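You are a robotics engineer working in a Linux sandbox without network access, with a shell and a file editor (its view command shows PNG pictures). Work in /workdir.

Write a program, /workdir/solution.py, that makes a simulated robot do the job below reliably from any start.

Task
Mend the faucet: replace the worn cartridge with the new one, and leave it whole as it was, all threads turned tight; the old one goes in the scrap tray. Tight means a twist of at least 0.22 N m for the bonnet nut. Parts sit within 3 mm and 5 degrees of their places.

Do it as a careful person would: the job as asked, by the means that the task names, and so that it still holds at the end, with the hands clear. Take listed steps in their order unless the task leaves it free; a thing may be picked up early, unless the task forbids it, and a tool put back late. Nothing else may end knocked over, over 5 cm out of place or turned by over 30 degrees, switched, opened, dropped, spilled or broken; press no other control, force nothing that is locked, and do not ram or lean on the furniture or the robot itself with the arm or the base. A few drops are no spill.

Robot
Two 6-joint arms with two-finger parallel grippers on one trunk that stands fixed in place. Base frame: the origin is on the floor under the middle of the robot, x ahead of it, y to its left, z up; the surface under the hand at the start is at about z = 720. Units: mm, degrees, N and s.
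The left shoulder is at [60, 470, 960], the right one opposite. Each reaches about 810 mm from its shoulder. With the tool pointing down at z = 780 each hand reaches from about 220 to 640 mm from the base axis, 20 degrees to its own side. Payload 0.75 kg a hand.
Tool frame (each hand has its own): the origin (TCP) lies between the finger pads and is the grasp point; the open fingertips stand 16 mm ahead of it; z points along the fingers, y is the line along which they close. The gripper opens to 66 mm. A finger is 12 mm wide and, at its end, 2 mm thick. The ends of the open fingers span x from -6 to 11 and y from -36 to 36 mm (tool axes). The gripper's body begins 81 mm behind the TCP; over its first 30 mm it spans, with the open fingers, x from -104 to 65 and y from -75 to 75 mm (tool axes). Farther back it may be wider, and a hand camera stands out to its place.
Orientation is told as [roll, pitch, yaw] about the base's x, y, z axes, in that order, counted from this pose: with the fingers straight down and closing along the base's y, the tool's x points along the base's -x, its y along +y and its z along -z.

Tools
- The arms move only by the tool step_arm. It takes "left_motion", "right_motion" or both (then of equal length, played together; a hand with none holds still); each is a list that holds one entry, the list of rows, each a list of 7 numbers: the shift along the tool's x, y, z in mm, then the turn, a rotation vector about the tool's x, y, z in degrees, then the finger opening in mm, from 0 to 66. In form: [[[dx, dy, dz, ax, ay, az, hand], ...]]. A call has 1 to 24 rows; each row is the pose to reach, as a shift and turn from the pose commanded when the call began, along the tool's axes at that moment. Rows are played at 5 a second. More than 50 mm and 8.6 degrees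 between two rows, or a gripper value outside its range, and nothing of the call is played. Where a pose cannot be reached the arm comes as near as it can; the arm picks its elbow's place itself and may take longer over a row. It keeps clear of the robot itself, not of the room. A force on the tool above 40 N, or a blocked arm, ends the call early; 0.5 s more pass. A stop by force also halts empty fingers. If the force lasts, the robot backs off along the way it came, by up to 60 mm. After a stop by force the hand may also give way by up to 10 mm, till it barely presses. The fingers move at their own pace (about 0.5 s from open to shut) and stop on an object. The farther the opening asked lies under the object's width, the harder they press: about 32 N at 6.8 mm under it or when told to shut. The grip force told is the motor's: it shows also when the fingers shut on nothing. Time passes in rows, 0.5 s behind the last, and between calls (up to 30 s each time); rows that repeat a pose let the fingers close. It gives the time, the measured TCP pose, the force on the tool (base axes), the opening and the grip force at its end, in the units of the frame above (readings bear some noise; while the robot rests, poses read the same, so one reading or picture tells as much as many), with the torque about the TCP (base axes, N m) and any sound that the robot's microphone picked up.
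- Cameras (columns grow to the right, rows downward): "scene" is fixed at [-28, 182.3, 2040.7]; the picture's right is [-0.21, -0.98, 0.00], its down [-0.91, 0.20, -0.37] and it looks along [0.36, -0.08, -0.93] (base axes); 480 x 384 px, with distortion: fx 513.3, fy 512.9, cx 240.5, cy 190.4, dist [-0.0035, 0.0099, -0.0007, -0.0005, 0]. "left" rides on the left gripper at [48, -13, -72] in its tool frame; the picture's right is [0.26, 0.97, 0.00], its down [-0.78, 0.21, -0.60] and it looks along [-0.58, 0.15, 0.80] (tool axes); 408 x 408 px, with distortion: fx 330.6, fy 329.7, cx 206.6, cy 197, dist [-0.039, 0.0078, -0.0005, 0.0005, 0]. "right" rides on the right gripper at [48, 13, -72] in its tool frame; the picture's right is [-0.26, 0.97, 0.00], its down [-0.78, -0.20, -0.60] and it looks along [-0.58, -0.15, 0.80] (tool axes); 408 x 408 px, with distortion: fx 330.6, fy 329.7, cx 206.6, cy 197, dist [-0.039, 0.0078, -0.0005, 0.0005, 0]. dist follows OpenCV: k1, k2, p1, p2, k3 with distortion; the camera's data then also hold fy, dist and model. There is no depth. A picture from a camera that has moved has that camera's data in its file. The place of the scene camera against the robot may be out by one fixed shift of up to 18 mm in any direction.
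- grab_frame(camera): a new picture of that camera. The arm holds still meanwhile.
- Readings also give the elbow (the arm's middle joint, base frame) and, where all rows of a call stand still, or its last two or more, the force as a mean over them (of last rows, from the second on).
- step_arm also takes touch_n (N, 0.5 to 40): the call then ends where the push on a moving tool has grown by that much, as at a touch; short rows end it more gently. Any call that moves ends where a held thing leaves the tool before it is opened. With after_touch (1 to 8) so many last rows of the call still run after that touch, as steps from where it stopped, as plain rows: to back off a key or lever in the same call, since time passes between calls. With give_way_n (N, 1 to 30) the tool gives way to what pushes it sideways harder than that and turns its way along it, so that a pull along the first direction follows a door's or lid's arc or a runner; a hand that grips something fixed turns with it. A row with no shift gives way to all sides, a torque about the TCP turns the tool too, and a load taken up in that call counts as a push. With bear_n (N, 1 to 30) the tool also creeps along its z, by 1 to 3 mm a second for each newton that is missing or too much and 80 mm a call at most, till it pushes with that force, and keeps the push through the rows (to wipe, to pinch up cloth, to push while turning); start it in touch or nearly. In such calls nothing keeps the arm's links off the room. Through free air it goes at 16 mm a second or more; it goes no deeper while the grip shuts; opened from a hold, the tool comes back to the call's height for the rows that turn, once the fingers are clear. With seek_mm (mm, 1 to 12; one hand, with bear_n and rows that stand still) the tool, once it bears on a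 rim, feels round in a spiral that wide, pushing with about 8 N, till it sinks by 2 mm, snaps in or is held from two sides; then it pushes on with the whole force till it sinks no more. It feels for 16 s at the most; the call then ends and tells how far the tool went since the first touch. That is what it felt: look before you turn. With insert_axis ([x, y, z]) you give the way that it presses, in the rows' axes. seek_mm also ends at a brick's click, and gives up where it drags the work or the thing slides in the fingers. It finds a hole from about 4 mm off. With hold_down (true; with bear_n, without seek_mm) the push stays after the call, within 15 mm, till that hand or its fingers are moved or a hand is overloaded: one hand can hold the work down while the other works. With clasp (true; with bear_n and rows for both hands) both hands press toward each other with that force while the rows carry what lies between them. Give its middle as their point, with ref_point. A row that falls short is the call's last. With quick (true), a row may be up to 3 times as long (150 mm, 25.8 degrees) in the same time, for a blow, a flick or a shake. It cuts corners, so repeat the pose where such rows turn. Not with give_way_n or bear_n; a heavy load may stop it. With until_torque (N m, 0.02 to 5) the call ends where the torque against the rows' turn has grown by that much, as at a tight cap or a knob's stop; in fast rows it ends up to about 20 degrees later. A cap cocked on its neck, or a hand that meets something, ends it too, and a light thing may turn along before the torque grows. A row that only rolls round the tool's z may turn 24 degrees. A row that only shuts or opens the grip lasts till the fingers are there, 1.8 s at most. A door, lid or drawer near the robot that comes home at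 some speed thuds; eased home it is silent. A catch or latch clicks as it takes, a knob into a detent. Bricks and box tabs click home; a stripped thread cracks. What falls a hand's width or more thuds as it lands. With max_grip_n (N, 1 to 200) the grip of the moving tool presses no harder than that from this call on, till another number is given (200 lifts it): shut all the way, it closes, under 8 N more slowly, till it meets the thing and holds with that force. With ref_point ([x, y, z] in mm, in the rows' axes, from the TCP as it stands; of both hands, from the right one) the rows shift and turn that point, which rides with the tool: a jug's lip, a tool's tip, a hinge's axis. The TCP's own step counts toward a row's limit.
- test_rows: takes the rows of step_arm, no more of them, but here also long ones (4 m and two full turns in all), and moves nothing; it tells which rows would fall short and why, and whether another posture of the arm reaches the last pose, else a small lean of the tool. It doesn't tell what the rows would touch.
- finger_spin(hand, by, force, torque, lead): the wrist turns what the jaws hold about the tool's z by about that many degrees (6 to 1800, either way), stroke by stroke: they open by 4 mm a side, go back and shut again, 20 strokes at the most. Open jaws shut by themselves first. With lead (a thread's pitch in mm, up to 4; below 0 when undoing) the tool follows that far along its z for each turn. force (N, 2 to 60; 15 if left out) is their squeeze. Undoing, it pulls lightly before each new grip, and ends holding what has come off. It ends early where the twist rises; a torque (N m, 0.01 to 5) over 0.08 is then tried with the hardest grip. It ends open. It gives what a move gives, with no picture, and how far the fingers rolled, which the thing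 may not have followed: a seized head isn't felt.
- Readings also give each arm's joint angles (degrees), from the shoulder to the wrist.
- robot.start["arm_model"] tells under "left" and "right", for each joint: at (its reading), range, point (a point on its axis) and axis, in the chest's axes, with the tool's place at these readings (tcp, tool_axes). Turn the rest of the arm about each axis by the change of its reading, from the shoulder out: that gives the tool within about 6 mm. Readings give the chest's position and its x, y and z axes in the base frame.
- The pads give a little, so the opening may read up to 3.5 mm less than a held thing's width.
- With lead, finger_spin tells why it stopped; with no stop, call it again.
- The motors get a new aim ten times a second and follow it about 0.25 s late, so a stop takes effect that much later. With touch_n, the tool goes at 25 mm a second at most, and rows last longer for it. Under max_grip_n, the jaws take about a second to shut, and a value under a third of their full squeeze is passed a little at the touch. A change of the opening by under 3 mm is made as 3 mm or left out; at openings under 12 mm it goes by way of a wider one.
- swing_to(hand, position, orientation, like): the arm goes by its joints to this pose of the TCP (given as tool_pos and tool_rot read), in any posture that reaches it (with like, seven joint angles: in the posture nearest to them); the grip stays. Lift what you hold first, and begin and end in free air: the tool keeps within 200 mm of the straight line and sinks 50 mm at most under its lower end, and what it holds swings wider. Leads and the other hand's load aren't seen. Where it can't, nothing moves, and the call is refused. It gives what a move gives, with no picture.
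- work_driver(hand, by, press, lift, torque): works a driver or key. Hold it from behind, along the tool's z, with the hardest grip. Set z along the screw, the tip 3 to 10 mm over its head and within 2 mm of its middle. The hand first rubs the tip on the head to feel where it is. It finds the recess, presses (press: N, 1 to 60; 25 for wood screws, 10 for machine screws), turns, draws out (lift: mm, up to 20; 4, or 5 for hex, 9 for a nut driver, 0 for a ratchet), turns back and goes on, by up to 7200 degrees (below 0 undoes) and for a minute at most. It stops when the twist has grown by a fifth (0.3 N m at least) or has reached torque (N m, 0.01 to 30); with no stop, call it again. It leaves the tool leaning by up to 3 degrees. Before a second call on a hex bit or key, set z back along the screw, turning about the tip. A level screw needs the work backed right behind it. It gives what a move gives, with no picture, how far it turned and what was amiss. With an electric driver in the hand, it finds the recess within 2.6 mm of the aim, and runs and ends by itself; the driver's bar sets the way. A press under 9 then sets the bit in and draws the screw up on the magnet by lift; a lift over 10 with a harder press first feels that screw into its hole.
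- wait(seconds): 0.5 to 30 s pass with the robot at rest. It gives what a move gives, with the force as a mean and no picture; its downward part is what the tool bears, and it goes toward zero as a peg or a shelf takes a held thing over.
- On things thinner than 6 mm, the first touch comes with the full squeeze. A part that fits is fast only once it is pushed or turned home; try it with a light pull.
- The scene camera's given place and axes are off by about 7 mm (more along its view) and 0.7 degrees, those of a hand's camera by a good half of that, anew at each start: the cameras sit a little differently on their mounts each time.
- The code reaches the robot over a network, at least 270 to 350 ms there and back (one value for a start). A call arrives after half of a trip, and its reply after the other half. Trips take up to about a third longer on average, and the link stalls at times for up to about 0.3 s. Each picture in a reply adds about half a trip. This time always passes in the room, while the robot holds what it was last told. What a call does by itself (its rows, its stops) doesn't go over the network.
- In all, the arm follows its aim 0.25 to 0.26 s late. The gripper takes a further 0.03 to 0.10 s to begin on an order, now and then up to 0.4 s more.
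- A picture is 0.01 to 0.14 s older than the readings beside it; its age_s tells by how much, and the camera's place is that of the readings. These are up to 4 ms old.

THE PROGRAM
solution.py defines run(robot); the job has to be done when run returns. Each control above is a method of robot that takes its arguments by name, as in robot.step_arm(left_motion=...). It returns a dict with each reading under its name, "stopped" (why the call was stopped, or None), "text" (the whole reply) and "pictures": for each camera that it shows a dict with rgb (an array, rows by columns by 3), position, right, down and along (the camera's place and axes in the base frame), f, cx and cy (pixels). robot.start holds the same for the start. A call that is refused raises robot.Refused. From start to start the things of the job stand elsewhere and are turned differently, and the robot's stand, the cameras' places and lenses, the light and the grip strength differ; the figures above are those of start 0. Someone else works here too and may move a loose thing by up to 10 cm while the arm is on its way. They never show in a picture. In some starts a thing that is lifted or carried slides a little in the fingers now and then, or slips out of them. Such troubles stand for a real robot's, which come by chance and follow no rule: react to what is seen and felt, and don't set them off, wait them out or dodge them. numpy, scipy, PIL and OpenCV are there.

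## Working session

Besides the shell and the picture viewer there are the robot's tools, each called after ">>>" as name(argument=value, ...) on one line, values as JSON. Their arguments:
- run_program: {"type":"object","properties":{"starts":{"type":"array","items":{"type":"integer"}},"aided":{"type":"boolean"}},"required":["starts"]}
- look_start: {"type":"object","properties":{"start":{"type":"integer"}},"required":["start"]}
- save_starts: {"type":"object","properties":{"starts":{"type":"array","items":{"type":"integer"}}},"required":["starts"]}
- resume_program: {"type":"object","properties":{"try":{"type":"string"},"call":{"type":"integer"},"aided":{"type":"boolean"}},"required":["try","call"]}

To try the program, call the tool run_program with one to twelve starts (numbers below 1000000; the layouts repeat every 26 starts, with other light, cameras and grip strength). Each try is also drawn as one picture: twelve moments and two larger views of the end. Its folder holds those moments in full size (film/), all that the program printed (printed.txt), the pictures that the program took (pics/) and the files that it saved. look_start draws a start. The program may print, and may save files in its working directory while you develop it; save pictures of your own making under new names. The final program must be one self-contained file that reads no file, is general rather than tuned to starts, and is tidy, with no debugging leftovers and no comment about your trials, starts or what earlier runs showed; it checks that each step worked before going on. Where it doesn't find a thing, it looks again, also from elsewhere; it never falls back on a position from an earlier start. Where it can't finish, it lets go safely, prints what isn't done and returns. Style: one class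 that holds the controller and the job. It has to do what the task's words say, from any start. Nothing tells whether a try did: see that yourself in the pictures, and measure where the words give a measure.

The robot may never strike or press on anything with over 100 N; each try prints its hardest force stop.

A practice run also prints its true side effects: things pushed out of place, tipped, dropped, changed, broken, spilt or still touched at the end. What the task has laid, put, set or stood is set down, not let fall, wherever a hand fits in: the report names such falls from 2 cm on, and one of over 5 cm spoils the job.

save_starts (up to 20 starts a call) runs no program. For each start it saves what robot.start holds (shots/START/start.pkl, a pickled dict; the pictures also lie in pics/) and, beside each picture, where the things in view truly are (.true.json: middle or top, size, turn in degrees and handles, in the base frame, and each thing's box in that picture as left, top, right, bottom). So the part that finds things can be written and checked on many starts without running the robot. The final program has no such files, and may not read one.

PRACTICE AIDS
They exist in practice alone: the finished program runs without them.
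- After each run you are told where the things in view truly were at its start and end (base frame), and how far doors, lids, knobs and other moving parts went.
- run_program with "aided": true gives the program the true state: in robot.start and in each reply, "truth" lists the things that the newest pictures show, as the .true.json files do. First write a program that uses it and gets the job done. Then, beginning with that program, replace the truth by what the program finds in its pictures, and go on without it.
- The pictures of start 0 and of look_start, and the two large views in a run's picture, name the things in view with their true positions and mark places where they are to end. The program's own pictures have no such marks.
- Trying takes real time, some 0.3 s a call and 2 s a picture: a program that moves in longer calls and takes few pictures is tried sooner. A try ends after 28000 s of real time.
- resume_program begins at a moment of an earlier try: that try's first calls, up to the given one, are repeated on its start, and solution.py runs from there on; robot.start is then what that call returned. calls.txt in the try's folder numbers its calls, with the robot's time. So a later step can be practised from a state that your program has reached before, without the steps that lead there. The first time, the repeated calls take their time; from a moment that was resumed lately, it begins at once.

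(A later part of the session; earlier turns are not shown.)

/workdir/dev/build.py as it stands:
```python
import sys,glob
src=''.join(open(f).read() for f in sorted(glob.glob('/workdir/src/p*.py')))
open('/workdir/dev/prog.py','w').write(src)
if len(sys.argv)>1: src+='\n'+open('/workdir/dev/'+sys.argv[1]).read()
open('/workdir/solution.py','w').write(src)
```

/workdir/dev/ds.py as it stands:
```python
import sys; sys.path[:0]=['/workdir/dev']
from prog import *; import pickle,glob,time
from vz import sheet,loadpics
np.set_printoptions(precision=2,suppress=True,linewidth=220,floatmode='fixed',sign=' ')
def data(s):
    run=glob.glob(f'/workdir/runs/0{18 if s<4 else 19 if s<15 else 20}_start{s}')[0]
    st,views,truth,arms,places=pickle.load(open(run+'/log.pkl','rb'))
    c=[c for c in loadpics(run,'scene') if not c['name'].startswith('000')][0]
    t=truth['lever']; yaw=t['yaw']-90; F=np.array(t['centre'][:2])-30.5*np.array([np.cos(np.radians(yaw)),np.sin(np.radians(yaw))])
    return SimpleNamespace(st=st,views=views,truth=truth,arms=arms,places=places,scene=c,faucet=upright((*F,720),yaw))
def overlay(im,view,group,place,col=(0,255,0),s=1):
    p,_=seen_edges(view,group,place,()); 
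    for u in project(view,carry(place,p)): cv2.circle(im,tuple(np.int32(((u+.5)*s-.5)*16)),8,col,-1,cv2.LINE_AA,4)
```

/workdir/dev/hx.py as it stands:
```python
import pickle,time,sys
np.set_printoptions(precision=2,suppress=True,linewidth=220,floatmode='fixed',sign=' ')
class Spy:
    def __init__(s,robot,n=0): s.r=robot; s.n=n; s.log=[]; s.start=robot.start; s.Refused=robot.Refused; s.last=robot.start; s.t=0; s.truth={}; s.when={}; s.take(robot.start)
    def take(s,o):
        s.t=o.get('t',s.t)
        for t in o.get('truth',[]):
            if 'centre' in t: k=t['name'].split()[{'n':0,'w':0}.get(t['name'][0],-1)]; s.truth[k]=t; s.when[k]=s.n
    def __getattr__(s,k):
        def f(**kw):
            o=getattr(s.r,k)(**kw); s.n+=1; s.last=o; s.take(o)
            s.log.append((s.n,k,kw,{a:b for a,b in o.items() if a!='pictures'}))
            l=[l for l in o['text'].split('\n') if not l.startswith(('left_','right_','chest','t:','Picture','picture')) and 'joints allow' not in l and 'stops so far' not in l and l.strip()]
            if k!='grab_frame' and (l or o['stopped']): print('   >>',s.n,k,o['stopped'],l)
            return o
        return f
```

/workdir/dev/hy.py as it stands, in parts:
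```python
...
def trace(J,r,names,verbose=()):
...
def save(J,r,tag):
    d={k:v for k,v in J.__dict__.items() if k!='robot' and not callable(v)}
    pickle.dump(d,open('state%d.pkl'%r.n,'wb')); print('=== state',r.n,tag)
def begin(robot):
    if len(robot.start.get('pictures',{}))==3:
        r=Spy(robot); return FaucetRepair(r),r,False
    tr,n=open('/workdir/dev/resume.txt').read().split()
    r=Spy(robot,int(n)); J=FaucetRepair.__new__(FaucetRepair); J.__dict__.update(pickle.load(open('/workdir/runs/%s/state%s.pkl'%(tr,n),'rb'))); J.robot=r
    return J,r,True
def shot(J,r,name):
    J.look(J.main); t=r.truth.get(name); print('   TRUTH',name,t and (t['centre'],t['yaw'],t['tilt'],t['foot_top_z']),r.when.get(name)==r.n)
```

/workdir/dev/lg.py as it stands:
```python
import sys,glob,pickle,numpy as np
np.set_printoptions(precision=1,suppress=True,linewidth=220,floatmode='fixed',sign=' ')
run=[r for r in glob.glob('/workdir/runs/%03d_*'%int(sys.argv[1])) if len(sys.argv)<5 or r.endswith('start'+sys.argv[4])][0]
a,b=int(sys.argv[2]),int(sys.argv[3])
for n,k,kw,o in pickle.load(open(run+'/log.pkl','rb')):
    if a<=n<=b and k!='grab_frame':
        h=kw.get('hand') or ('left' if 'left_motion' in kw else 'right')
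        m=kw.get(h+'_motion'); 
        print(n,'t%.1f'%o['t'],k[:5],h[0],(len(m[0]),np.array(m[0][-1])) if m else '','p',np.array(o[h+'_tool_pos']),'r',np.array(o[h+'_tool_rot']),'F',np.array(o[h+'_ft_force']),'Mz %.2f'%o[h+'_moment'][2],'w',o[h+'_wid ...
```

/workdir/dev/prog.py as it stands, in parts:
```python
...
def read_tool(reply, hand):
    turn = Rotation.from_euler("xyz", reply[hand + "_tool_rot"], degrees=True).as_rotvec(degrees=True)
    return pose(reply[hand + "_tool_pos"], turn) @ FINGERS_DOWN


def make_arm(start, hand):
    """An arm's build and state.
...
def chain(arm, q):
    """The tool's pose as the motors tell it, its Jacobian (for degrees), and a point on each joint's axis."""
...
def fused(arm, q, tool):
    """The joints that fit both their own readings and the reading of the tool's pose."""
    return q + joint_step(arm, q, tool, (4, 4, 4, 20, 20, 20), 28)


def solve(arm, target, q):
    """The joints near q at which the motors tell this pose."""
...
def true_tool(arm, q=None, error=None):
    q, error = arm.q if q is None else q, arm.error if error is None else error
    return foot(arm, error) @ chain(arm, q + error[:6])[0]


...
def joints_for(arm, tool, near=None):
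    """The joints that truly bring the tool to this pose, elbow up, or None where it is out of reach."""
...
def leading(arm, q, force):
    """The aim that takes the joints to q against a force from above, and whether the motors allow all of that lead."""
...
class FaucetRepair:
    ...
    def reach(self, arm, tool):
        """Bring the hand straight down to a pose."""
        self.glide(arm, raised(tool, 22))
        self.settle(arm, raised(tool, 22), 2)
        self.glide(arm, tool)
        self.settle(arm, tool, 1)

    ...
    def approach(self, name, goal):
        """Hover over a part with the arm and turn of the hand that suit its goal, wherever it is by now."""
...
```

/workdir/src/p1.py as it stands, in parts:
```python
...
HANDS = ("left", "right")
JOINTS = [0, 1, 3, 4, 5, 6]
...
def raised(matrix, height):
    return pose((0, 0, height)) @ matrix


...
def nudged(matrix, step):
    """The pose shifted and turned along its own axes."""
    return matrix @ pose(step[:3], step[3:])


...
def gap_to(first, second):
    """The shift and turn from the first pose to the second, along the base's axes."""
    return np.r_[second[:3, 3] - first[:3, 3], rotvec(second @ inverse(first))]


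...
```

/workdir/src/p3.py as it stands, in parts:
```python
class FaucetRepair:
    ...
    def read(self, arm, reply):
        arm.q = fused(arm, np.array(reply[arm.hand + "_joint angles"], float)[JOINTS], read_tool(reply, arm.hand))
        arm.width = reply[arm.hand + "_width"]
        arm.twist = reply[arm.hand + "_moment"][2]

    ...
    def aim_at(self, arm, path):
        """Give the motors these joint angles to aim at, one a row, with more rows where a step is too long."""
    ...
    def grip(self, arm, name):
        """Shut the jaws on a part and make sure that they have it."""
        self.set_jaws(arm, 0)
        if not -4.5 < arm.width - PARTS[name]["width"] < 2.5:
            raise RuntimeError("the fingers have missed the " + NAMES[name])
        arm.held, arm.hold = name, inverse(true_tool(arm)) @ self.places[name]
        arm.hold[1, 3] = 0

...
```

```bash
cd /workdir && python dev/lg.py 27 157 178 1; python dev/lg.py 27 145 175 3 | cut -c1-200
```

```text
157 t341.3 step_ l (4, array([-0.0,  0.1, -0.9,  0.4,  0.2,  0.0, 66.0])) p [ 404.5  121.2  883.2] r [ 0.0 -1.3 44.6] F [ 7.3 -7.5  0.4] Mz 0.03 w 66.0 
158 t342.9 step_ l (2, array([ 0.0,  0.0,  0.0,  0.0,  0.0,  0.0,  0.0])) p [ 404.3  121.6  883.2] r [ 0.1 -1.4 44.6] F [ 0.4 -1.0 -0.4] Mz 0.01 w 9.0 
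159 t344.3 step_ l (2, array([ 0.8, -0.4, -0.2, -0.9, -0.2, -0.1,  0.0])) p [ 404.2  121.7  883.4] r [ 0.4 -1.4 44.6] F [-7.6  8.2 -3.6] Mz 0.00 w 9.0 
160 t345.5 step_ l (2, array([ -0.7,  -3.2, -20.7,   2.4,  -0.0,  -0.1,   0.0])) p [ 403.4  122.2  885.0] r [ 0.8 -1.4 44.6] F [ -3.7   1.9 -15.3] Mz 0.00 w 9.0 
161 t346.8 step_ l (2, array([-0.1,  0.0, -1.5, -0.0,  0.1, -0.0,  0.0])) p [ 403.4  122.1  885.5] r [ 0.8 -1.4 44.6] F [ -4.0   1.8 -21.6] Mz 0.01 w 9.0 
162 t348.1 step_ l (2, array([-0.4, -1.6, -6.0,  0.7, -0.0, -0.0,  0.0])) p [ 403.6  121.6  887.9] r [ 1.0 -1.4 44.5] F [ -5.2   4.9 -21.0] Mz 0.01 w 9.0 
163 t349.3 step_ l (2, array([-0.7,  0.0, -2.1, -0.0,  0.0, -0.1,  0.0])) p [ 403.8  121.8  889.1] r [ 1.0 -1.4 44.5] F [ -5.2   4.6 -21.9] Mz -0.01 w 9.0 
164 t350.6 step_ l (2, array([ 0.5, -0.7, -1.4,  0.2,  0.0,  0.0,  0.0])) p [ 404.0  121.5  891.0] r [ 1.1 -1.5 44.5] F [ -6.5   6.0 -21.1] Mz -0.03 w 9.0 
165 t351.8 step_ l (2, array([-0.0, -0.8, -2.0,  0.2,  0.0, -0.0,  0.0])) p [ 404.0  121.4  891.5] r [ 1.1 -1.5 44.7] F [ -4.2   4.4 -20.9] Mz -0.06 w 9.0 
166 t353.0 step_ l (2, array([-0.4, -1.7, -6.2,  0.8, -0.1,  0.3,  0.0])) p [ 404.1  121.2  891.7] r [ 1.0 -1.5 44.7] F [  3.9  -2.5 -19.5] Mz 0.00 w 9.0 
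167 t354.2 step_ l (2, array([-0.9, -1.6, -6.8,  0.8, -0.1,  0.0,  0.0])) p [ 404.2  121.0  892.2] r [ 1.0 -1.5 44.6] F [  3.3  -3.1 -22.2] Mz 0.05 w 9.0 
168 t355.4 step_ l (2, array([-0.4, -1.8, -8.1,  0.9, -0.1, -0.2,  0.0])) p [ 404.7  120.6  894.3] r [ 1.0 -1.6 44.5] F [  6.6  -8.1 -23.2] Mz -0.01 w 9.0 
169 t356.7 step_ l (2, array([-0.0, -0.4, -2.0,  0.1,  0.1, -0.1,  0.0])) p [ 404.8  120.4  894.8] r [ 0.9 -1.6 44.5] F [  1.9  -2.0 -26.6] Mz -0.08 w 9.0 
170 t358.0 step_ l (2, array([-0.6, -2.1, -8.9,  1.0, -0.1, -0.0,  0.0])) p [ 404.9  120.1  897.2] r [ 0.9 -1.6 44.6] F [  6.2  -6.9 -26.3] Mz -0.03 w 9.0 
171 t359.3 step_ l (2, array([-0.5, -0.4, -2.3,  0.1, -0.0,  0.1,  0.0])) p [ 405.0  119.9  897.6] r [ 0.9 -1.6 44.6] F [  1.1  -2.3 -28.6] Mz -0.01 w 9.0 
172 t360.5 step_ l (2, array([-0.3, -0.7, -3.5,  0.3, -0.0, -0.0,  0.0])) p [ 405.4  119.6  899.6] r [ 0.9 -1.6 44.6] F [  8.3 -10.4 -25.2] Mz 0.02 w 9.0 
173 t361.7 step_ l (2, array([ 0.1,  0.0, -0.4, -0.1,  0.0, -0.0,  0.0])) p [ 405.5  119.5  899.9] r [ 0.8 -1.6 44.6] F [ 10.0 -13.1 -25.3] Mz 0.00 w 9.0 
174 t362.9 step_ l (2, array([-0.1, -0.2, -2.0,  0.1, -0.0, -0.0,  0.0])) p [ 405.3  119.4  900.2] r [ 0.8 -1.6 44.6] F [  6.2  -8.9 -27.8] Mz 0.00 w 9.0 
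175 t364.2 step_ l (2, array([-0.1,  0.1, -0.2, -0.0, -0.0, -0.0,  0.0])) p [ 405.4  119.3  900.6] r [ 0.8 -1.6 44.6] F [  6.7  -9.0 -27.3] Mz -0.07 w 9.0 
176 t365.7 step_ l (2, array([-0.1, -0.2, -2.3,  0.1, -0.0, -0.0,  0.0])) p [ 405.9  119.7  901.0] r [ 0.8 -1.6 44.7] F [ 2.6 -1.5  2.0] Mz 0.02 w 9.0 stopped in row 2 (left hand): the arm was blocked;
177 t366.7 step_ l (1, array([ -0.2,  -2.6, -15.0,   1.8,   0.1,  -0.1,   0.0])) p [ 405.7  119.6  901.0] r [ 0.8 -1.6 44.7] F [ -1.5   1.1 -11.2] Mz -0.06 w 9.0 
145 t312.9 step_ l (2, array([ 0.0,  0.0,  0.0,  0.0,  0.0,  0.0,  0.0])) p [ 402.1  116.7  886.4] r [-1.1  0.0 42.7] F [-2.8  1.6  0.0] Mz 0.00 w 9.0 
146 t314.1 step_ l (2, array([ -0.2,  -2.6, -16.9,   1.3,  -0.0,   0.2,   0.0])) p [ 401.2  117.3  887.2] r [-0.7  0.0 42.4] F [  3.5  -3.0 -11.2] Mz -0.03 w 9.0 
147 t315.3 step_ l (2, array([-0.2, -2.8, -5.8,  0.9, -0.0, -0.4,  0.0])) p [ 401.3  117.3  887.4] r [-0.8  0.0 42.6] F [  5.0  -4.6 -11.5] Mz -0.06 w 9.0 
148 t316.6 step_ l (2, array([ 0.0, -1.6, -5.4,  0.6, -0.0,  0.3,  0.0])) p [ 401.2  117.2  887.9] r [-0.8 -0.1 42.7] F [ -1.0   1.2 -14.9] Mz 0.00 w 9.0 
149 t317.8 step_ l (2, array([-0.5, -2.0, -6.2,  0.8,  0.0,  0.0,  0.0])) p [ 401.5  116.9  889.8] r [-0.8 -0.1 42.7] F [ -1.5   1.7 -19.9] Mz -0.03 w 9.0 
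150 t319.0 step_ l (2, array([ 0.1, -0.1, -2.0,  0.0,  0.1, -0.0,  0.0])) p [ 401.8  116.7  891.1] r [-0.8 -0.1 42.7] F [ -2.0   1.9 -20.8] Mz 0.02 w 9.0 
151 t320.2 step_ l (2, array([ 0.0, -0.4, -1.3,  0.1, -0.0,  0.0,  0.0])) p [ 401.9  116.7  891.8] r [-0.8 -0.1 42.7] F [  1.2  -1.2 -20.7] Mz -0.02 w 9.0 
152 t321.5 step_ l (2, array([-0.0, -2.4, -7.1,  0.9, -0.0,  0.0,  0.0])) p [ 402.2  116.4  893.7] r [-0.8 -0.1 42.7] F [  6.3  -6.5 -18.8] Mz 0.00 w 9.0 
153 t322.7 step_ l (2, array([-0.0,  0.1, -1.9, -0.0,  0.0, -0.0,  0.0])) p [ 402.4  116.2  894.2] r [-0.9 -0.1 42.7] F [  1.6  -2.3 -21.0] Mz 0.02 w 9.0 
154 t323.9 step_ l (2, array([-0.1, -2.3, -7.9,  0.9, -0.0,  0.0,  0.0])) p [ 402.4  116.2  895.0] r [-0.9 -0.1 42.7] F [  4.9  -5.6 -23.6] Mz -0.01 w 9.0 
155 t325.2 step_ l (2, array([-0.0, -0.2, -1.2,  0.0, -0.0, -0.0,  0.0])) p [ 402.6  115.9  896.5] r [-0.9 -0.1 42.7] F [  1.8  -2.8 -24.1] Mz -0.01 w 9.0 
156 t326.4 step_ l (2, array([-0.1, -0.3, -1.4,  0.1, -0.0, -0.0,  0.0])) p [ 402.7  115.7  898.1] r [-0.8 -0.1 42.7] F [  0.9  -0.7 -24.8] Mz -0.01 w 9.0 
157 t327.6 step_ l (2, array([-0.1, -0.6, -1.5,  0.2, -0.1,  0.0,  0.0])) p [ 402.9  115.6  899.6] r [-0.8 -0.1 42.7] F [  0.7  -0.7 -24.8] Mz 0.00 w 9.0 
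158 t328.9 step_ l (2, array([ 0.0, -0.1, -1.7,  0.0,  0.0,  0.0,  0.0])) p [ 402.9  115.8  900.8] r [-0.8 -0.1 42.7] F [  5.6  -7.0 -23.1] Mz 0.03 w 9.0 
159 t330.1 step_ l (2, array([ 0.1, -0.0, -1.2, -0.0,  0.0,  0.0,  0.0])) p [ 402.9  115.8  901.3] r [-0.8 -0.1 42.7] F [  5.3  -4.9 -24.0] Mz -0.01 w 9.0 
160 t331.3 step_ l (2, array([-0.1, -2.8, -8.9,  1.1, -0.0,  0.0,  0.0])) p [ 403.3  115.0  903.6] r [-0.8 -0.1 42.7] F [  9.9 -10.3 -24.1] Mz 0.04 w 9.0 
161 t332.6 step_ l (2, array([-0.1, -0.1, -2.4,  0.0,  0.0, -0.0,  0.0])) p [ 403.4  114.9  904.0] r [-0.9 -0.2 42.6] F [  5.7  -6.8 -25.6] Mz -0.02 w 9.0 
162 t333.8 step_ l (2, array([-0.1, -0.5, -1.7,  0.2,  0.0, -0.0,  0.0])) p [ 403.5  114.9  904.6] r [-0.9 -0.2 42.6] F [  4.7  -5.7 -26.0] Mz -0.05 w 9.0 
163 t335.0 step_ l (2, array([ 0.0, -0.0, -0.3,  0.0,  0.0,  0.0,  0.0])) p [ 403.7  114.7  905.1] r [-1.0 -0.2 42.7] F [  5.6  -6.1 -25.3] Mz 0.00 w 9.0 
164 t336.3 step_ l (2, array([ 0.1, -0.1, -0.9,  0.0, -0.0,  0.0,  0.0])) p [ 403.8  114.6  905.6] r [-1.0 -0.2 42.7] F [  6.9  -6.3 -26.0] Mz -0.04 w 9.4 
165 t337.5 step_ l (2, array([ 0.0,  0.1, -0.3, -0.0,  0.0,  0.0,  0.0])) p [ 403.9  114.6  906.1] r [-1.0 -0.1 42.7] F [  8.8  -9.9 -25.1] Mz 0.00 w 9.4 
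166 t338.8 step_ l (2, array([ 0.0, -0.1, -0.5,  0.0, -0.0,  0.0,  0.0])) p [ 403.9  114.6  906.6] r [-1.1 -0.1 42.7] F [  5.5  -6.5 -25.6] Mz 0.01 w 9.4 
167 t340.0 step_ l (2, array([ 1.4, 17.5, 54.6, -7.3,  0.0, -0.2,  0.0])) p [ 403.8  114.6  906.5] r [-1.0 -0.1 42.6] F [-0.1 -0.1 -2.1] Mz 0.03 w 9.4 
```

```bash
cd /workdir && for s in 0 2 5; do grep -A8 "'worn', 'tray')" runs/027_start$s/printed.txt | grep -E "grip|bear" ; done; python dev/lg.py 27 140 185 2 | cut -c1-200
```

```text
 157-158 t356 grip l w 9.0 hold [   0.39    0.00  -70.82    0.10    0.11 -179.87]
 158-184 t390 bear l most 30 used 15.4 False left -41.8 off [ 6.56 -7.54 42.65 -4.03 -3.81  0.14]
 213-214 t453 grip r w 9.0 hold [   0.08    0.00  -68.98    0.17   -0.53 -179.93]
 224-232 t484 bear r most 3 used 3.0 True left 4.0 off [ 0.94  1.19  3.97  0.45 -0.55 -0.01]
 156-157 t340 grip l w 8.8 hold [   0.64    0.00  -68.35   -0.25    0.51 -179.96]
 157-173 t361 bear l most 30 used 5.1 True left -13.5 off [ 0.99 -0.93 12.95 -0.90 -1.51  0.12]
 198-199 t414 grip r w 8.8 hold [  -0.33    0.00  -69.71    0.05   -0.44 -180.00]
 209-214 t441 bear r most 3 used 3.0 True left 12.7 off [ 0.12 -0.03 13.12  0.14 -0.32  0.08]
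 139-140 t315 grip r w 8.8 hold [ -0.34   0.00 -72.14   0.04   0.17 179.98]
 140-152 t331 bear r most 30 used 3.2 True left -11.6 off [ 2.03  1.64 13.27  1.33 -1.21  0.01]
140 t309.7 step_ l (2, array([-2.2, -3.3,  3.5,  0.4, -0.3, -0.0,  0.0])) p [ 342.6  321.3  740.6] r [-0.4 -1.3 32.1] F [-7.7  3.8 17.2] Mz 0.07 w 50.2 
141 t311.0 step_ l (2, array([ 2.3,  3.7,  3.2, -0.6,  0.4,  0.1,  0.0])) p [ 343.9  320.7  739.9] r [-0.7 -1.5 32.1] F [-6.0  3.1 19.8] Mz 0.08 w 50.3 
142 t312.3 step_ l (2, array([ 2.3,  3.3,  2.9, -0.5,  0.4, -0.1,  0.0])) p [ 343.7  320.6  739.1] r [-0.7 -1.5 31.8] F [-1.1  1.4 22.9] Mz -0.08 w 50.3 
143 t313.6 step_ l (2, array([-0.2, -0.3,  0.5,  0.0, -0.0, -0.4,  0.0])) p [ 343.7  320.6  738.6] r [-0.7 -1.5 31.8] F [-0.5  1.5 21.6] Mz -0.09 w 50.3 
144 t314.8 step_ l (1, array([ -5.0,  -8.5, -12.6,   1.9,  -1.2,   0.5,   0.0])) p [ 343.6  320.6  738.7] r [-0.7 -1.5 31.8] F [-0.3 -1.1 -0.9] Mz 0.02 w 50.3 
145 t316.2 step_ l (2, array([  0.0,   0.0,   0.0,   0.0,   0.0,   0.0,  66.0])) p [ 343.8  320.8  738.8] r [-0.6 -1.7 32.0] F [ 2.6 -0.6 -0.8] Mz 0.07 w 66.0 
146 t318.9 step_ l (9, array([ -2.2,  -0.3, -50.2,  -0.2,  -0.4,  -0.3,  66.0])) p [ 344.7  321.1  788.0] r [-0.7 -2.0 32.2] F [ 3.9 -1.0 -1.9] Mz 0.06 w 66.0 
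148 t322.0 step_ l (7, array([  -4.6,   -1.1, -102.2,    0.0,   -0.4,   -0.4,   66.0])) p [ 344.6  322.3  890.3] r [-0.8 -2.4 32.7] F [ 0.0  0.9 -1.8] Mz 0.01 w 66.0 
149 t326.7 step_ l (19, array([ -55.6, -240.4,  -42.6,    0.3,    0.8,   32.1,   66.0])) p [ 518.5  148.4  933.3] r [ 0.7 -1.4  0.2] F [-0.6  0.3 -1.1] Mz -0.01 w 66.0 
151 t329.9 step_ l (7, array([ 0.5, -0.3, 25.0,  0.0,  0.0,  0.1, 66.0])) p [ 517.8  148.6  906.0] r [ 0.8 -1.1  0.1] F [-5.9  4.5 -4.0] Mz 0.01 w 66.0 
152 t331.6 step_ l (4, array([ 0.0, -0.0,  0.2, -0.0, -0.6,  0.0, 66.0])) p [ 519.4  149.3  902.7] r [ 1.0 -1.5  0.1] F [12.8 -9.3  1.1] Mz 0.03 w 66.0 
153 t333.7 step_ l (6, array([ 1.4,  0.0, 21.8, -0.1,  0.8,  0.0, 66.0])) p [ 517.9  148.2  885.7] r [ 0.8 -0.8  0.0] F [-3.4  2.7 -1.8] Mz 0.04 w 66.0 
154 t335.4 step_ l (4, array([-0.0,  0.0,  0.0,  0.1, -0.1, -0.0, 66.0])) p [ 518.6  148.9  883.8] r [ 0.9 -1.1  0.2] F [ 0.1 -0.2 -2.0] Mz 0.00 w 66.0 
155 t337.0 step_ l (4, array([ 0.0,  0.3,  1.2, -0.1, -0.2, -0.0, 66.0])) p [ 519.4  149.0  882.2] r [ 1.0 -1.3  0.1] F [ 2.2 -1.6 -1.7] Mz 0.00 w 66.0 
156 t338.8 step_ l (4, array([ 0.2,  0.1, -0.2,  0.3,  0.1,  0.0, 66.0])) p [ 519.1  148.5  883.3] r [ 0.5 -1.2  0.1] F [ 3.6 -2.9 -0.4] Mz 0.01 w 66.0 
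157 t340.5 step_ l (2, array([ 0.0,  0.0,  0.0,  0.0,  0.0,  0.0,  0.0])) p [ 519.0  148.6  883.5] r [ 0.5 -1.2  0.1] F [-4.1  3.1  0.7] Mz 0.04 w 8.8 
158 t341.8 step_ l (2, array([ 0.3,  0.8,  6.9, -1.1,  1.1, -0.1,  0.0])) p [ 519.1  148.6  883.5] r [ 0.9 -0.8  0.0] F [-15.9  11.0  -1.2] Mz -0.06 w 8.8 
159 t343.1 step_ l (2, array([ -3.8,  -1.4, -31.2,   1.9,  -2.6,  -0.1,   0.0])) p [ 518.6  148.8  884.2] r [ 1.1 -0.7  0.0] F [-3.5  2.8 -8.9] Mz 0.00 w 8.8 
160 t344.4 step_ l (2, array([-2.0, -0.6, -7.1,  0.6, -0.7, -0.1,  0.0])) p [ 519.2  148.6  887.8] r [ 1.1 -0.7  0.0] F [ -6.4   4.6 -14.2] Mz -0.01 w 8.8 
161 t345.7 step_ l (2, array([ 0.0, -0.0, -3.7,  0.0,  0.0, -0.0,  0.0])) p [ 519.1  148.5  890.7] r [ 1.1 -0.7  0.1] F [ -4.6   2.3 -15.4] Mz -0.01 w 8.8 
162 t347.0 step_ l (2, array([-0.3, -0.1, -2.8,  0.0, -0.1,  0.0,  0.0])) p [ 519.4  148.5  893.3] r [ 1.0 -0.7  0.1] F [ -4.2   3.8 -15.0] Mz -0.03 w 8.8 
163 t348.3 step_ l (2, array([ 0.5, -0.1, -2.8, -0.1,  0.1,  0.0,  0.0])) p [ 519.2  148.4  895.3] r [ 1.1 -0.7  0.0] F [ -4.1   0.5 -15.9] Mz 0.03 w 8.8 
164 t349.7 step_ l (2, array([-0.4, -0.1, -1.9,  0.1, -0.1, -0.2,  0.0])) p [ 519.2  148.5  896.3] r [ 1.1 -0.7  0.2] F [ -1.7   0.6 -15.2] Mz -0.04 w 8.8 
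165 t351.0 step_ l (2, array([ 0.1,  0.0, -1.2, -0.0,  0.0,  0.3,  0.0])) p [ 519.1  148.7  897.2] r [ 1.0 -0.7  0.3] F [  3.2  -2.0 -14.1] Mz -0.02 w 8.8 
166 t352.3 step_ l (2, array([-1.4, -0.6, -8.2,  0.4, -0.7,  0.1,  0.0])) p [ 519.3  148.7  900.3] r [ 1.1 -0.7  0.3] F [  2.1  -1.2 -16.5] Mz 0.02 w 8.8 
167 t353.6 step_ l (2, array([ 0.1, -0.0, -3.1,  0.1,  0.1, -0.0,  0.0])) p [ 519.4  148.6  904.3] r [ 1.1 -0.8  0.3] F [ -1.1   0.6 -16.1] Mz -0.03 w 8.8 
168 t354.8 step_ l (2, array([-0.3,  0.4, -4.0,  0.0,  0.0, -0.1,  0.0])) p [ 519.4  148.4  906.1] r [ 1.1 -0.8  0.3] F [  2.4  -1.3 -15.8] Mz -0.01 w 8.8 
169 t356.1 step_ l (2, array([ 0.1,  0.3, -1.9, -0.1,  0.1, -0.0,  0.0])) p [ 519.4  148.6  908.8] r [ 1.1 -0.8  0.3] F [  0.1  -1.1 -16.4] Mz -0.02 w 8.8 
170 t357.4 step_ l (2, array([ 0.0, -0.0, -2.5,  0.0,  0.0, -0.0,  0.0])) p [ 519.4  148.6  910.6] r [ 1.1 -0.8  0.3] F [  4.9  -3.9 -13.9] Mz 0.02 w 8.8 
171 t358.7 step_ l (2, array([-0.0,  0.1, -2.1, -0.0,  0.0, -0.0,  0.0])) p [ 519.2  148.7  913.6] r [ 1.1 -0.8  0.3] F [  4.1  -3.4 -13.2] Mz 0.01 w 8.8 
172 t360.0 step_ l (2, array([-0.1,  0.1, -2.8, -0.0, -0.0, -0.0,  0.0])) p [ 521.6  147.1  936.4] r [-0.2 -2.6  0.3] F [-1.0  0.0 -6.8] Mz 0.04 w 8.8 
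173 t361.1 step_ l (1, array([ 3.9,  0.5, 15.9, -1.1,  1.6, -0.1,  0.0])) p [ 521.0  147.7  935.5] r [-0.1 -2.6  0.4] F [12.6 -8.5  2.7] Mz -0.02 w 8.8 
174 t363.0 step_ l (5, array([ 1.6,  1.5,  5.3, -1.1,  1.5,  0.0,  0.0])) p [ 518.6  148.6  929.8] r [ 1.0 -0.9  0.3] F [14.2 -8.8  2.6] Mz -0.01 w 8.8 
176 t365.6 step_ l (5, array([ 0.4, -0.8, -0.8,  0.1, -0.1,  0.0,  0.0])) p [ 518.3  148.6  928.2] r [ 1.0 -0.8  0.3] F [ 9.8 -6.5  0.2] Mz 0.00 w 8.8 
177 t369.5 step_ l (15, array([ 175.0, -150.1,   -6.7,    1.3,   -1.1,   59.5,    0.0])) p [344.0  -0.8 931.1] r [  1.7  -1.1 -59.2] F [-6.2 11.1 -4.8] Mz 0.06 w 8.8 
178 t371.8 step_ l (7, array([ 1.7, -2.7, 91.0,  0.1, -0.0,  0.3,  0.0])) p [344.2  -1.8 841.2] r [  1.6  -1.0 -59.3] F [ 4.5 -5.2 -0.1] Mz -0.03 w 8.8 
180 t375.0 step_ l (8, array([ 0.0, -1.1, 44.8,  0.1,  1.0, -0.3,  0.0])) p [344.7  -3.2 795.5] r [  1.5   0.0 -58.9] F [-1.3  1.7 -0.4] Mz -0.04 w 8.8 
181 t376.3 step_ l (2, array([  1.4,   0.7,  14.2,   0.1,   0.7,   0.1,   0.0])) p [346.5  -5.3 795.5] r [  1.5  -0.9 -59.4] F [ 2.1 -3.6  3.2] Mz 0.01 w 8.8 
182 t377.7 step_ l (2, array([ 6.8, -1.2,  7.9,  0.0,  1.6, -0.3,  0.0])) p [344.8  -1.6 788.2] r [  1.5   0.2 -58.9] F [ 1.8 -1.0  5.3] Mz 0.01 w 8.8 
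183 t378.9 step_ l (2, array([-3.7, -0.4,  5.3,  0.0, -0.8,  0.4,  0.0])) p [345.2  -2.6 788.1] r [  1.5   0.1 -59.3] F [-8.9 15.1  9.9] Mz 0.01 w 8.8 
184 t380.2 step_ l (2, array([ 6.1, -0.2,  8.7,  0.0,  1.3, -0.3,  0.0])) p [345.4  -2.9 788.0] r [  1.5  -0.2 -59.3] F [ 7.1 -9.3 16.7] Mz 0.05 w 8.8 
185 t381.4 step_ l (2, array([-0.9, -0.0, -1.5, -0.0, -0.1,  0.0,  0.0])) p [345.4  -2.9 788.0] r [  1.5  -0.3 -59.3] F [-2.2  4.9 14.2] Mz 0.00 w 8.8 
```

```bash
cd /workdir && cat > dev/t6.py <<'E'
from ds import *
import glob,sys
np.set_printoptions(precision=2,suppress=True,linewidth=220,floatmode='fixed',sign=' ')
run=glob.glob('/workdir/runs/%03d_start%s'%(int(sys.argv[1]),sys.argv[2]))[0]; a,b=int(sys.argv[3]),int(sys.argv[4])
s=int(run.split('start')[1]); st=pickle.load(open('/workdir/shots/%d/start.pkl'%s,'rb')); A={h:make_arm(st,h) for h in HANDS}; aims={}
for n,k,kw,o in pickle.load(open(run+'/log.pkl','rb')):
    if k=='swing_to':
        h=kw['hand']; aims[h]=read_tool({h+'_tool_pos':kw['position'],h+'_tool_rot':kw['orientation']},h)
    elif k=='step_arm':
        h='left' if 'left_motion' in kw else 'right'; arm=A[h]
        if o['stopped']: aims[h]=None
        if aims.get(h) is None: continue
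        aims[h]=nudged(aims[h],np.array(kw[h+'_motion'][0][-1][:6]))
        q=fused(arm,np.array(o[h+'_joint angles'])[JOINTS],read_tool(o,h)); qa=solve(arm,aims[h],q)
        Jc=chain(arm,q)[1]; tau=np.degrees(Jc[:3]).T@np.array(o[h+'_ft_force'])/1000+Jc[3:].T@np.array(o[h+'_moment'])
        if a<=n<=b: print(n,'q',q,'lead',qa-q,'tau',-tau,'M',np.array(o[h+'_moment']),'F',np.array(o[h+'_ft_force']))
E
cd dev && python t6.py 27 1 154 177; python t6.py 27 2 151 174
```

```text
155 q [45.98 30.39 75.79 -1.61 74.21 91.10] lead [-0.02 -1.32 -0.52  0.15  0.14 -0.06] tau [-0.06 -1.49 -2.24 -0.15 -1.06 -0.03] M [-0.08  0.03  0.03] F [-4.00  3.80 -2.50]
156 q [45.87 31.60 78.10 -1.32 70.90 90.89] lead [ 0.08 -1.15 -0.78 -0.15  0.02  0.15] tau [ 0.13 -1.58 -2.86  0.09 -1.30  0.01] M [-0.18 -0.27 -0.02] F [-5.50  6.00 -2.60]
157 q [45.87 31.58 78.18 -1.32 70.28 90.89] lead [ 0.00 -1.50 -0.41  0.06  0.12  0.00] tau [-0.01  0.69  2.95  0.03  1.78 -0.02] M [ 0.24  0.20  0.03] F [ 7.30 -7.50  0.40]
158 q [45.88 31.58 78.20 -1.42 70.31 90.91] lead [-0.00 -1.51 -0.43  0.15  0.09 -0.01] tau [-0.19  0.09  0.40 -0.18  0.41 -0.01] M [-0.23 -0.07  0.01] F [ 0.40 -1.00 -0.40]
159 q [45.88 31.71 77.92 -1.41 70.73 90.91] lead [ 0.17 -0.93 -1.42 -0.08  1.18  0.32] tau [ 0.18 -2.19 -3.94 -0.12 -1.79 -0.01] M [-0.41 -0.20  0.00] F [-7.60  8.20 -3.60]
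160 q [45.90 31.71 77.62 -1.47 71.43 90.92] lead [ 0.15 -3.19 -1.34 -0.07  0.52  0.31] tau [-0.63 -7.26 -4.96 -0.32 -0.23 -0.01] M [-0.36 -0.36  0.00] F [ -3.70   1.90 -15.30]
161 q [45.91 31.73 77.42 -1.47 71.69 90.92] lead [ 0.12 -3.31 -1.27 -0.02  0.50  0.30] tau [ -0.76 -10.32  -6.74  -0.46  -0.21  -0.02] M [-0.42 -0.34  0.01] F [ -4.00   1.80 -21.60]
162 q [45.97 31.72 77.01 -1.48 72.22 90.90] lead [ 0.05 -3.82 -1.15 -0.06  0.11  0.31] tau [ -0.12 -10.41  -7.64  -0.11  -0.98  -0.02] M [-0.22 -0.31  0.01] F [ -5.20   4.90 -21.00]
163 q [45.92 31.69 76.78 -1.48 72.57 90.88] lead [ 0.02 -3.94 -1.11 -0.05  0.08  0.35] tau [ -0.24 -10.84  -7.83  -0.11  -0.93  -0.00] M [-0.19 -0.33 -0.01] F [ -5.20   4.60 -21.90]
164 q [45.93 31.70 76.38 -1.50 73.07 90.89] lead [ 0.08 -4.03 -0.84 -0.02 -0.40  0.36] tau [ -0.23 -10.63  -8.22  -0.16  -1.37   0.02] M [-0.19 -0.24 -0.03] F [ -6.50   6.00 -21.10]
165 q [45.93 31.70 76.31 -1.50 73.11 91.09] lead [ 0.06 -4.15 -0.95  0.00 -0.37  0.16] tau [ -0.01 -10.38  -7.39  -0.01  -0.86   0.05] M [-0.14 -0.24 -0.06] F [ -4.20   4.40 -20.90]
166 q [45.99 31.68 76.29 -1.52 73.08 91.17] lead [ 0.00 -4.69 -1.20 -0.05 -0.28 -0.19] tau [ 0.50 -9.45 -4.38  0.08  0.77  0.01] M [ 0.12  0.17  0.00] F [  3.90  -2.50 -19.50]
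167 q [45.98 31.64 76.23 -1.51 73.12 91.00] lead [-0.05 -5.26 -1.45 -0.11 -0.16 -0.13] tau [  0.13 -10.47  -4.84  -0.06   1.09  -0.05] M [-0.07 -0.08  0.05] F [  3.30  -3.10 -22.20]
168 q [46.01 31.61 75.90 -1.61 73.50 90.98] lead [-0.07 -5.94 -1.48 -0.10 -0.31  0.11] tau [ -0.50 -10.99  -3.83  -0.31   1.87   0.02] M [ 0.18  0.24 -0.01] F [  6.60  -8.10 -23.20]
169 q [46.01 31.60 75.81 -1.61 73.50 90.99] lead [-0.10 -6.06 -1.58 -0.01 -0.12  0.14] tau [ -0.11 -12.73  -6.58  -0.01   0.79   0.07] M [-0.03 -0.18 -0.08] F [  1.90  -2.00 -26.60]
170 q [46.06 31.58 75.42 -1.62 73.92 91.10] lead [-0.15 -6.82 -1.58 -0.10 -0.34  0.02] tau [ -0.24 -12.61  -5.07  -0.19   1.67   0.04] M [ 0.18  0.20 -0.03] F [  6.20  -6.90 -26.30]
171 q [46.06 31.51 75.40 -1.61 74.00 91.10] lead [-0.21 -6.89 -1.79 -0.10 -0.17 -0.13] tau [ -0.42 -13.83  -7.35  -0.30   0.66   0.01] M [-0.06 -0.05 -0.01] F [  1.10  -2.30 -28.60]
172 q [46.06 31.51 75.01 -1.62 74.40 91.09] lead [-0.21 -7.18 -1.58 -0.14 -0.43 -0.13] tau [ -0.66 -12.08  -3.87  -0.28   2.25  -0.01] M [ 0.40  0.28  0.02] F [  8.30 -10.40 -25.20]
173 q [46.06 31.49 74.99 -1.62 74.39 91.09] lead [-0.20 -7.13 -1.69 -0.11 -0.23 -0.12] tau [ -1.02 -11.92  -2.99  -0.37   2.90   0.01] M [ 0.40  0.24  0.00] F [ 10.00 -13.10 -25.30]
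174 q [46.07 31.47 74.99 -1.61 74.40 91.10] lead [-0.22 -7.28 -1.79 -0.14 -0.11 -0.12] tau [ -0.90 -13.03  -4.86  -0.34   2.23  -0.00] M [ 0.08 -0.09  0.00] F [  6.20  -8.90 -27.80]
175 q [46.07 31.43 74.94 -1.61 74.43 91.10] lead [-0.23 -7.25 -1.76 -0.14 -0.09 -0.13] tau [ -0.83 -12.80  -4.64  -0.32   2.28   0.07] M [ 0.06 -0.03 -0.07] F [  6.70  -9.00 -27.30]
151 q [35.51 46.56 46.76 -1.29 86.36 35.69] lead [-0.12 -1.21 -1.35  0.02  0.47 -0.08] tau [ 0.17 -2.34 -2.52 -0.06 -1.19 -0.02] M [-0.24 -0.19  0.01] F [-5.90  4.50 -4.00]
152 q [35.50 46.54 47.43 -1.69 85.41 35.70] lead [ 0.01 -1.71 -0.99  0.08  0.47  0.05] tau [-0.14  1.31  3.61  0.05  2.95 -0.02] M [ 0.18  0.13  0.03] F [12.80 -9.30  1.10]
153 q [35.49 47.33 49.21 -1.10 83.30 35.59] lead [-0.09 -1.40 -0.65 -0.12  0.05  0.04] tau [ 0.18 -1.31 -1.53  0.09 -0.85 -0.04] M [ 0.04 -0.05  0.04] F [-3.40  2.70 -1.80]
154 q [35.49 47.31 49.60 -1.39 82.78 35.88] lead [-0.10 -1.56 -0.72  0.17  0.25 -0.24] tau [-0.06 -0.97 -0.42 -0.12  0.17 -0.00] M [-0.15 -0.06  0.00] F [ 0.10 -0.20 -2.00]
155 q [35.50 47.32 49.91 -1.59 82.30 35.79] lead [-0.06 -1.66 -0.64  0.15  0.36 -0.02] tau [-0.03 -0.42  0.46 -0.05  0.86 -0.01] M [-0.22 -0.24  0.00] F [ 2.20 -1.60 -1.70]
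156 q [35.36 47.14 50.01 -1.03 82.20 35.52] lead [-0.01 -1.65 -0.44 -0.12  0.24  0.09] tau [-0.16  0.37  1.21 -0.10  1.16 -0.01] M [-0.17 -0.17  0.01] F [ 3.60 -2.90 -0.40]
157 q [35.37 47.12 50.02 -1.09 82.20 35.53] lead [-0.02 -1.64 -0.44 -0.05  0.23  0.08] tau [ 0.15  0.33 -0.68 -0.02 -0.70 -0.05] M [-0.23 -0.24  0.04] F [-4.10  3.10  0.70]
158 q [35.41 47.72 48.90 -1.20 83.29 35.57] lead [-0.03 -0.54 -1.19 -0.23  0.86  0.19] tau [-0.12 -1.66 -4.39 -0.10 -3.36  0.05] M [-0.32 -0.38 -0.06] F [-15.90  11.00  -1.20]
159 q [35.47 47.78 48.68 -1.30 83.68 35.59] lead [-0.13 -3.66 -1.17 -0.08  0.47  0.11] tau [ 0.16 -4.81 -3.18 -0.02 -0.38 -0.01] M [-0.32 -0.40  0.00] F [-3.50  2.80 -8.90]
160 q [35.46 47.71 48.09 -1.31 84.29 35.59] lead [-0.20 -4.15 -0.89 -0.02 -0.15  0.09] tau [ 0.04 -8.29 -5.81 -0.03 -1.34  0.00] M [-0.11 -0.21 -0.01] F [ -6.40   4.60 -14.20]
161 q [35.46 47.69 47.60 -1.30 84.80 35.62] lead [-0.18 -4.24 -0.89 -0.02 -0.05  0.07] tau [-0.43 -8.65 -5.42 -0.19 -0.68  0.00] M [-0.16 -0.29 -0.01] F [ -4.60   2.30 -15.40]
162 q [35.41 47.62 47.21 -1.26 85.20 35.59] lead [-0.14 -4.25 -0.89 -0.07 -0.06  0.05] tau [ 0.37 -8.54 -5.50  0.12 -0.88  0.02] M [-0.10 -0.23 -0.03] F [ -4.20   3.80 -15.00]
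163 q [35.43 47.60 46.89 -1.29 85.60 35.50] lead [-0.10 -4.29 -0.97 -0.08  0.10  0.18] tau [-1.06 -8.79 -5.20 -0.46 -0.36 -0.04] M [-0.20 -0.30  0.03] F [ -4.10   0.50 -15.90]
164 q [35.43 47.52 46.80 -1.29 85.78 35.70] lead [-0.11 -4.27 -1.15 -0.06  0.13  0.11] tau [-0.31 -8.24 -4.54 -0.14  0.05  0.03] M [-0.21 -0.33 -0.04] F [ -1.70   0.60 -15.20]
165 q [35.39 47.50 46.69 -1.20 85.89 35.71] lead [-0.07 -4.27 -1.23 -0.15  0.26 -0.17] tau [ 0.09 -7.33 -3.05  0.02  1.09  0.01] M [-0.17 -0.29 -0.02] F [  3.20  -2.00 -14.10]
166 q [35.41 47.43 46.22 -1.29 86.41 35.72] lead [-0.04 -4.83 -1.14 -0.21 -0.07 -0.20] tau [ 0.14 -8.80 -4.11 -0.06  0.79 -0.03] M [-0.20 -0.23  0.02] F [  2.10  -1.20 -16.50]
167 q [35.45 47.41 45.51 -1.32 87.11 35.73] lead [-0.10 -4.86 -0.91 -0.09 -0.20 -0.21] tau [-0.11 -8.85 -4.85 -0.10 -0.00  0.02] M [-0.14 -0.20 -0.03] F [ -1.10   0.60 -16.10]
168 q [35.46 47.32 45.30 -1.31 87.39 35.73] lead [-0.16 -4.84 -1.34 -0.06  0.22 -0.23] tau [ 0.16 -8.36 -3.81 -0.06  0.89  0.00] M [-0.25 -0.25 -0.01] F [  2.40  -1.30 -15.80]
169 q [35.45 47.29 44.90 -1.32 87.81 35.72] lead [-0.16 -4.83 -1.25 -0.06  0.22 -0.22] tau [-0.49 -8.87 -4.47 -0.29  0.44  0.01] M [-0.21 -0.21 -0.02] F [  0.10  -1.10 -16.40]
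170 q [35.45 47.23 44.61 -1.32 88.19 35.72] lead [-0.15 -4.80 -1.38 -0.05  0.29 -0.21] tau [-0.20 -7.14 -2.51 -0.17  1.59 -0.03] M [-0.23 -0.26  0.02] F [  4.90  -3.90 -13.90]
171 q [35.45 47.21 44.11 -1.32 88.71 35.72] lead [-0.16 -4.80 -1.25 -0.05  0.16 -0.20] tau [-0.23 -6.86 -2.57 -0.13  1.35 -0.02] M [-0.16 -0.24  0.01] F [  4.10  -3.40 -13.20]
172 q [35.45 45.39 43.19 -1.32 89.20 35.70] lead [-0.16 -3.00 -0.84 -0.05  0.20 -0.18] tau [-0.28 -3.53 -1.93 -0.20  0.10 -0.05] M [-0.23 -0.23  0.04] F [-1.00  0.00 -6.80]
173 q [35.46 45.33 43.40 -1.41 89.18 35.80] lead [-0.04 -1.58 -0.55  0.10  0.29 -0.06] tau [ 0.12  1.80  3.67  0.05  2.96  0.02] M [ 0.02  0.10 -0.02] F [12.60 -8.50  2.70]
174 q [35.48 46.93 41.53 -1.31 91.42 35.70] lead [-0.12 -1.57 -0.66  0.04  0.30 -0.05] tau [ 0.52  1.64  3.66  0.22  3.01  0.02] M [ 0.18  0.26 -0.01] F [14.20 -8.80  2.60]
```

```bash
cd /workdir && cat > dev/x5.py <<'E'
exec(open('/workdir/dev/hy.py').read())
def run(robot):
    J,r,resumed=begin(robot)
    trace(J,r,'grip check_hold'.split())
    arm,tool,target=J.approach('worn','tray')
    J.reach(arm,tool); J.grip(arm,'worn'); save(J,r,'gripped')
    shot(J,r,'worn')
    t0=true_tool(arm); q0=arm.q.copy()
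    force=0; steer=np.zeros(6)
    for k in range(45):
        up=true_tool(arm)[2,3]-t0[2,3]
        if up>40: break
        here=joints_for(arm,raised(t0,up),arm.q); q=joints_for(arm,raised(t0,up+4),arm.q)
        steer=np.clip(steer+0.8*(here-arm.q),-2,2)
        aim,full=leading(arm,q+steer,force)
        ok=J.aim_at(arm,[aim]*2)
        print(k,'f %.1f'%force,full,ok,'off',gap_to(t0,true_tool(arm)),'dq',arm.q-q0,'lead',aim-arm.q,'F',r.last[arm.hand+'_ft_force'])
        if k%4==3: shot(J,r,'worn')
        if true_tool(arm)[2,3]-t0[2,3]-up<0.9 and full: force+=1.5+force/8
    pickle.dump(r.log,open('log.pkl','wb'))
E
echo "027_start1 151" > dev/resume.txt; python dev/build.py x5.py
```

```text
(no output)
```

>>> resume_program(try="027_start1", call=151, aided=true)

```text
start 1: the program ran to its end; ended at 393 s after 46 calls; force stops 9, the hardest at 40 N; side effects: faucet worn is still touched; picture: runs/028_start1/film.png
truly, at the start (base frame, mm): new cartridge middle [480.0, 8.0, 758.0], turned -52.0 degrees; trim dome middle [403.0, 120.0, 856.0], turned -45.0 degrees; faucet lever middle [381.0, 98.0, 892.0], turned -45.0 degrees; scrap tray top [513.0, -130.0, 724.0], turned -70.0 degrees; scrap tray middle [513.0, -130.0, 734.0], turned -70.0 degrees
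truly, at the end (base frame, mm): new cartridge middle [480.0, 8.0, 758.0], turned -52.0 degrees; bonnet nut middle [421.0, 349.0, 731.0], turned -2.0 degrees; trim dome middle [490.0, 279.0, 736.0], turned -114.0 degrees; faucet lever middle [305.0, 346.0, 739.0], turned -119.0 degrees; worn cartridge middle [406.0, 115.0, 894.0], turned -45.0 degrees; scrap tray top [513.0, -130.0, 724.0], turned -70.0 degrees; scrap tray middle [513.0, -130.0, 734.0], turned -70.0 degrees; faucet leaflet middle [708.0, 317.0, 853.0], turned -57.0 degrees
off [ 0.53 -0.10 24.00 -0.23  0.05 -0.15] dq [-0.10 -1.49 -2.26  0.22  3.61 -0.33] lead [ 0.24 -8.07 -0.88 -0.25 -0.02  0.45] F [2.6, -1.1, 0.7]
   >> 192 step_arm stopped in row 3 (left hand): the force on the tool passed its limit at 40 N (the readings are from after the stop); the commanded pose is now the measured one ['stopped in row 3 (left hand): the force on the tool passed its limit at 40 N (the readings are from after the stop); the commanded pose is now the measured one']
26 f 18.8 False False off [-0.44 -0.09 24.67  0.19 -0.21  0.04] dq [ 0.17 -1.57 -2.24 -0.29  3.81  0.28] lead [ 0.10 -8.35 -1.23  0.06  0.29  0.10] F [-1.3, 0.6, -1.6]
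   >> 193 step_arm stopped in row 3 (left hand): the arm was blocked; the commanded pose is now the measured one ['stopped in row 3 (left hand): the arm was blocked; the commanded pose is now the measured one']
27 f 18.8 False False off [ 0.27  0.39 24.90 -0.31  0.26  0.02] dq [-0.20 -1.58 -2.27  0.43  3.81 -0.32] lead [-0.01 -8.33 -1.34 -0.17  0.45  0.07] F [1.2, 0.2, 0.5]
   TRUTH worn ([402.0, 119.0, 878.0], -45.0, 1, [839.0, 916.0]) True
   >> 195 step_arm stopped in row 3 (left hand): the force on the tool passed its limit at 40 N (the readings are from after the stop); the commanded pose is now the measured one ['stopped in row 3 (left hand): the force on the tool passed its limit at 40 N (the readings are from after the stop); the commanded pose is now the measured one']
28 f 18.8 False False off [-0.20 -0.05 26.13  0.14 -0.11  0.23] dq [ 0.11 -1.61 -2.47 -0.18  4.10  0.37] lead [ 0.23 -8.28 -1.27 -0.10  0.29  0.02] F [3.5, -2.7, 4.8]
   >> 196 step_arm stopped in row 3 (left hand): the force on the tool passed its limit at 40 N (the readings are from after the stop); the commanded pose is now the measured one ['stopped in row 3 (left hand): the force on the tool passed its limit at 40 N (the readings are from after the stop); the commanded pose is now the measured one']
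29 f 18.8 False False off [-0.38  0.09 26.46 -0.03 -0.15 -0.09] dq [ 0.08 -1.77 -2.26 -0.08  3.91 -0.01] lead [-0.01 -8.17 -1.61  0.11  0.64 -0.29] F [1.7, 0.1, -0.1]
   >> 197 step_arm stopped in row 3 (left hand): the arm was blocked; the commanded pose is now the measured one ['stopped in row 3 (left hand): the arm was blocked; the commanded pose is now the measured one']
30 f 18.8 False False off [ 3.58 -3.11 41.94 -0.85 -1.04 -0.19] dq [ 0.04 -2.38 -4.26 -0.15  5.31 -0.14] lead [-0.04 -7.45  0.15  0.25 -0.54  0.04] F [4.8, -3.7, 3.6]
```

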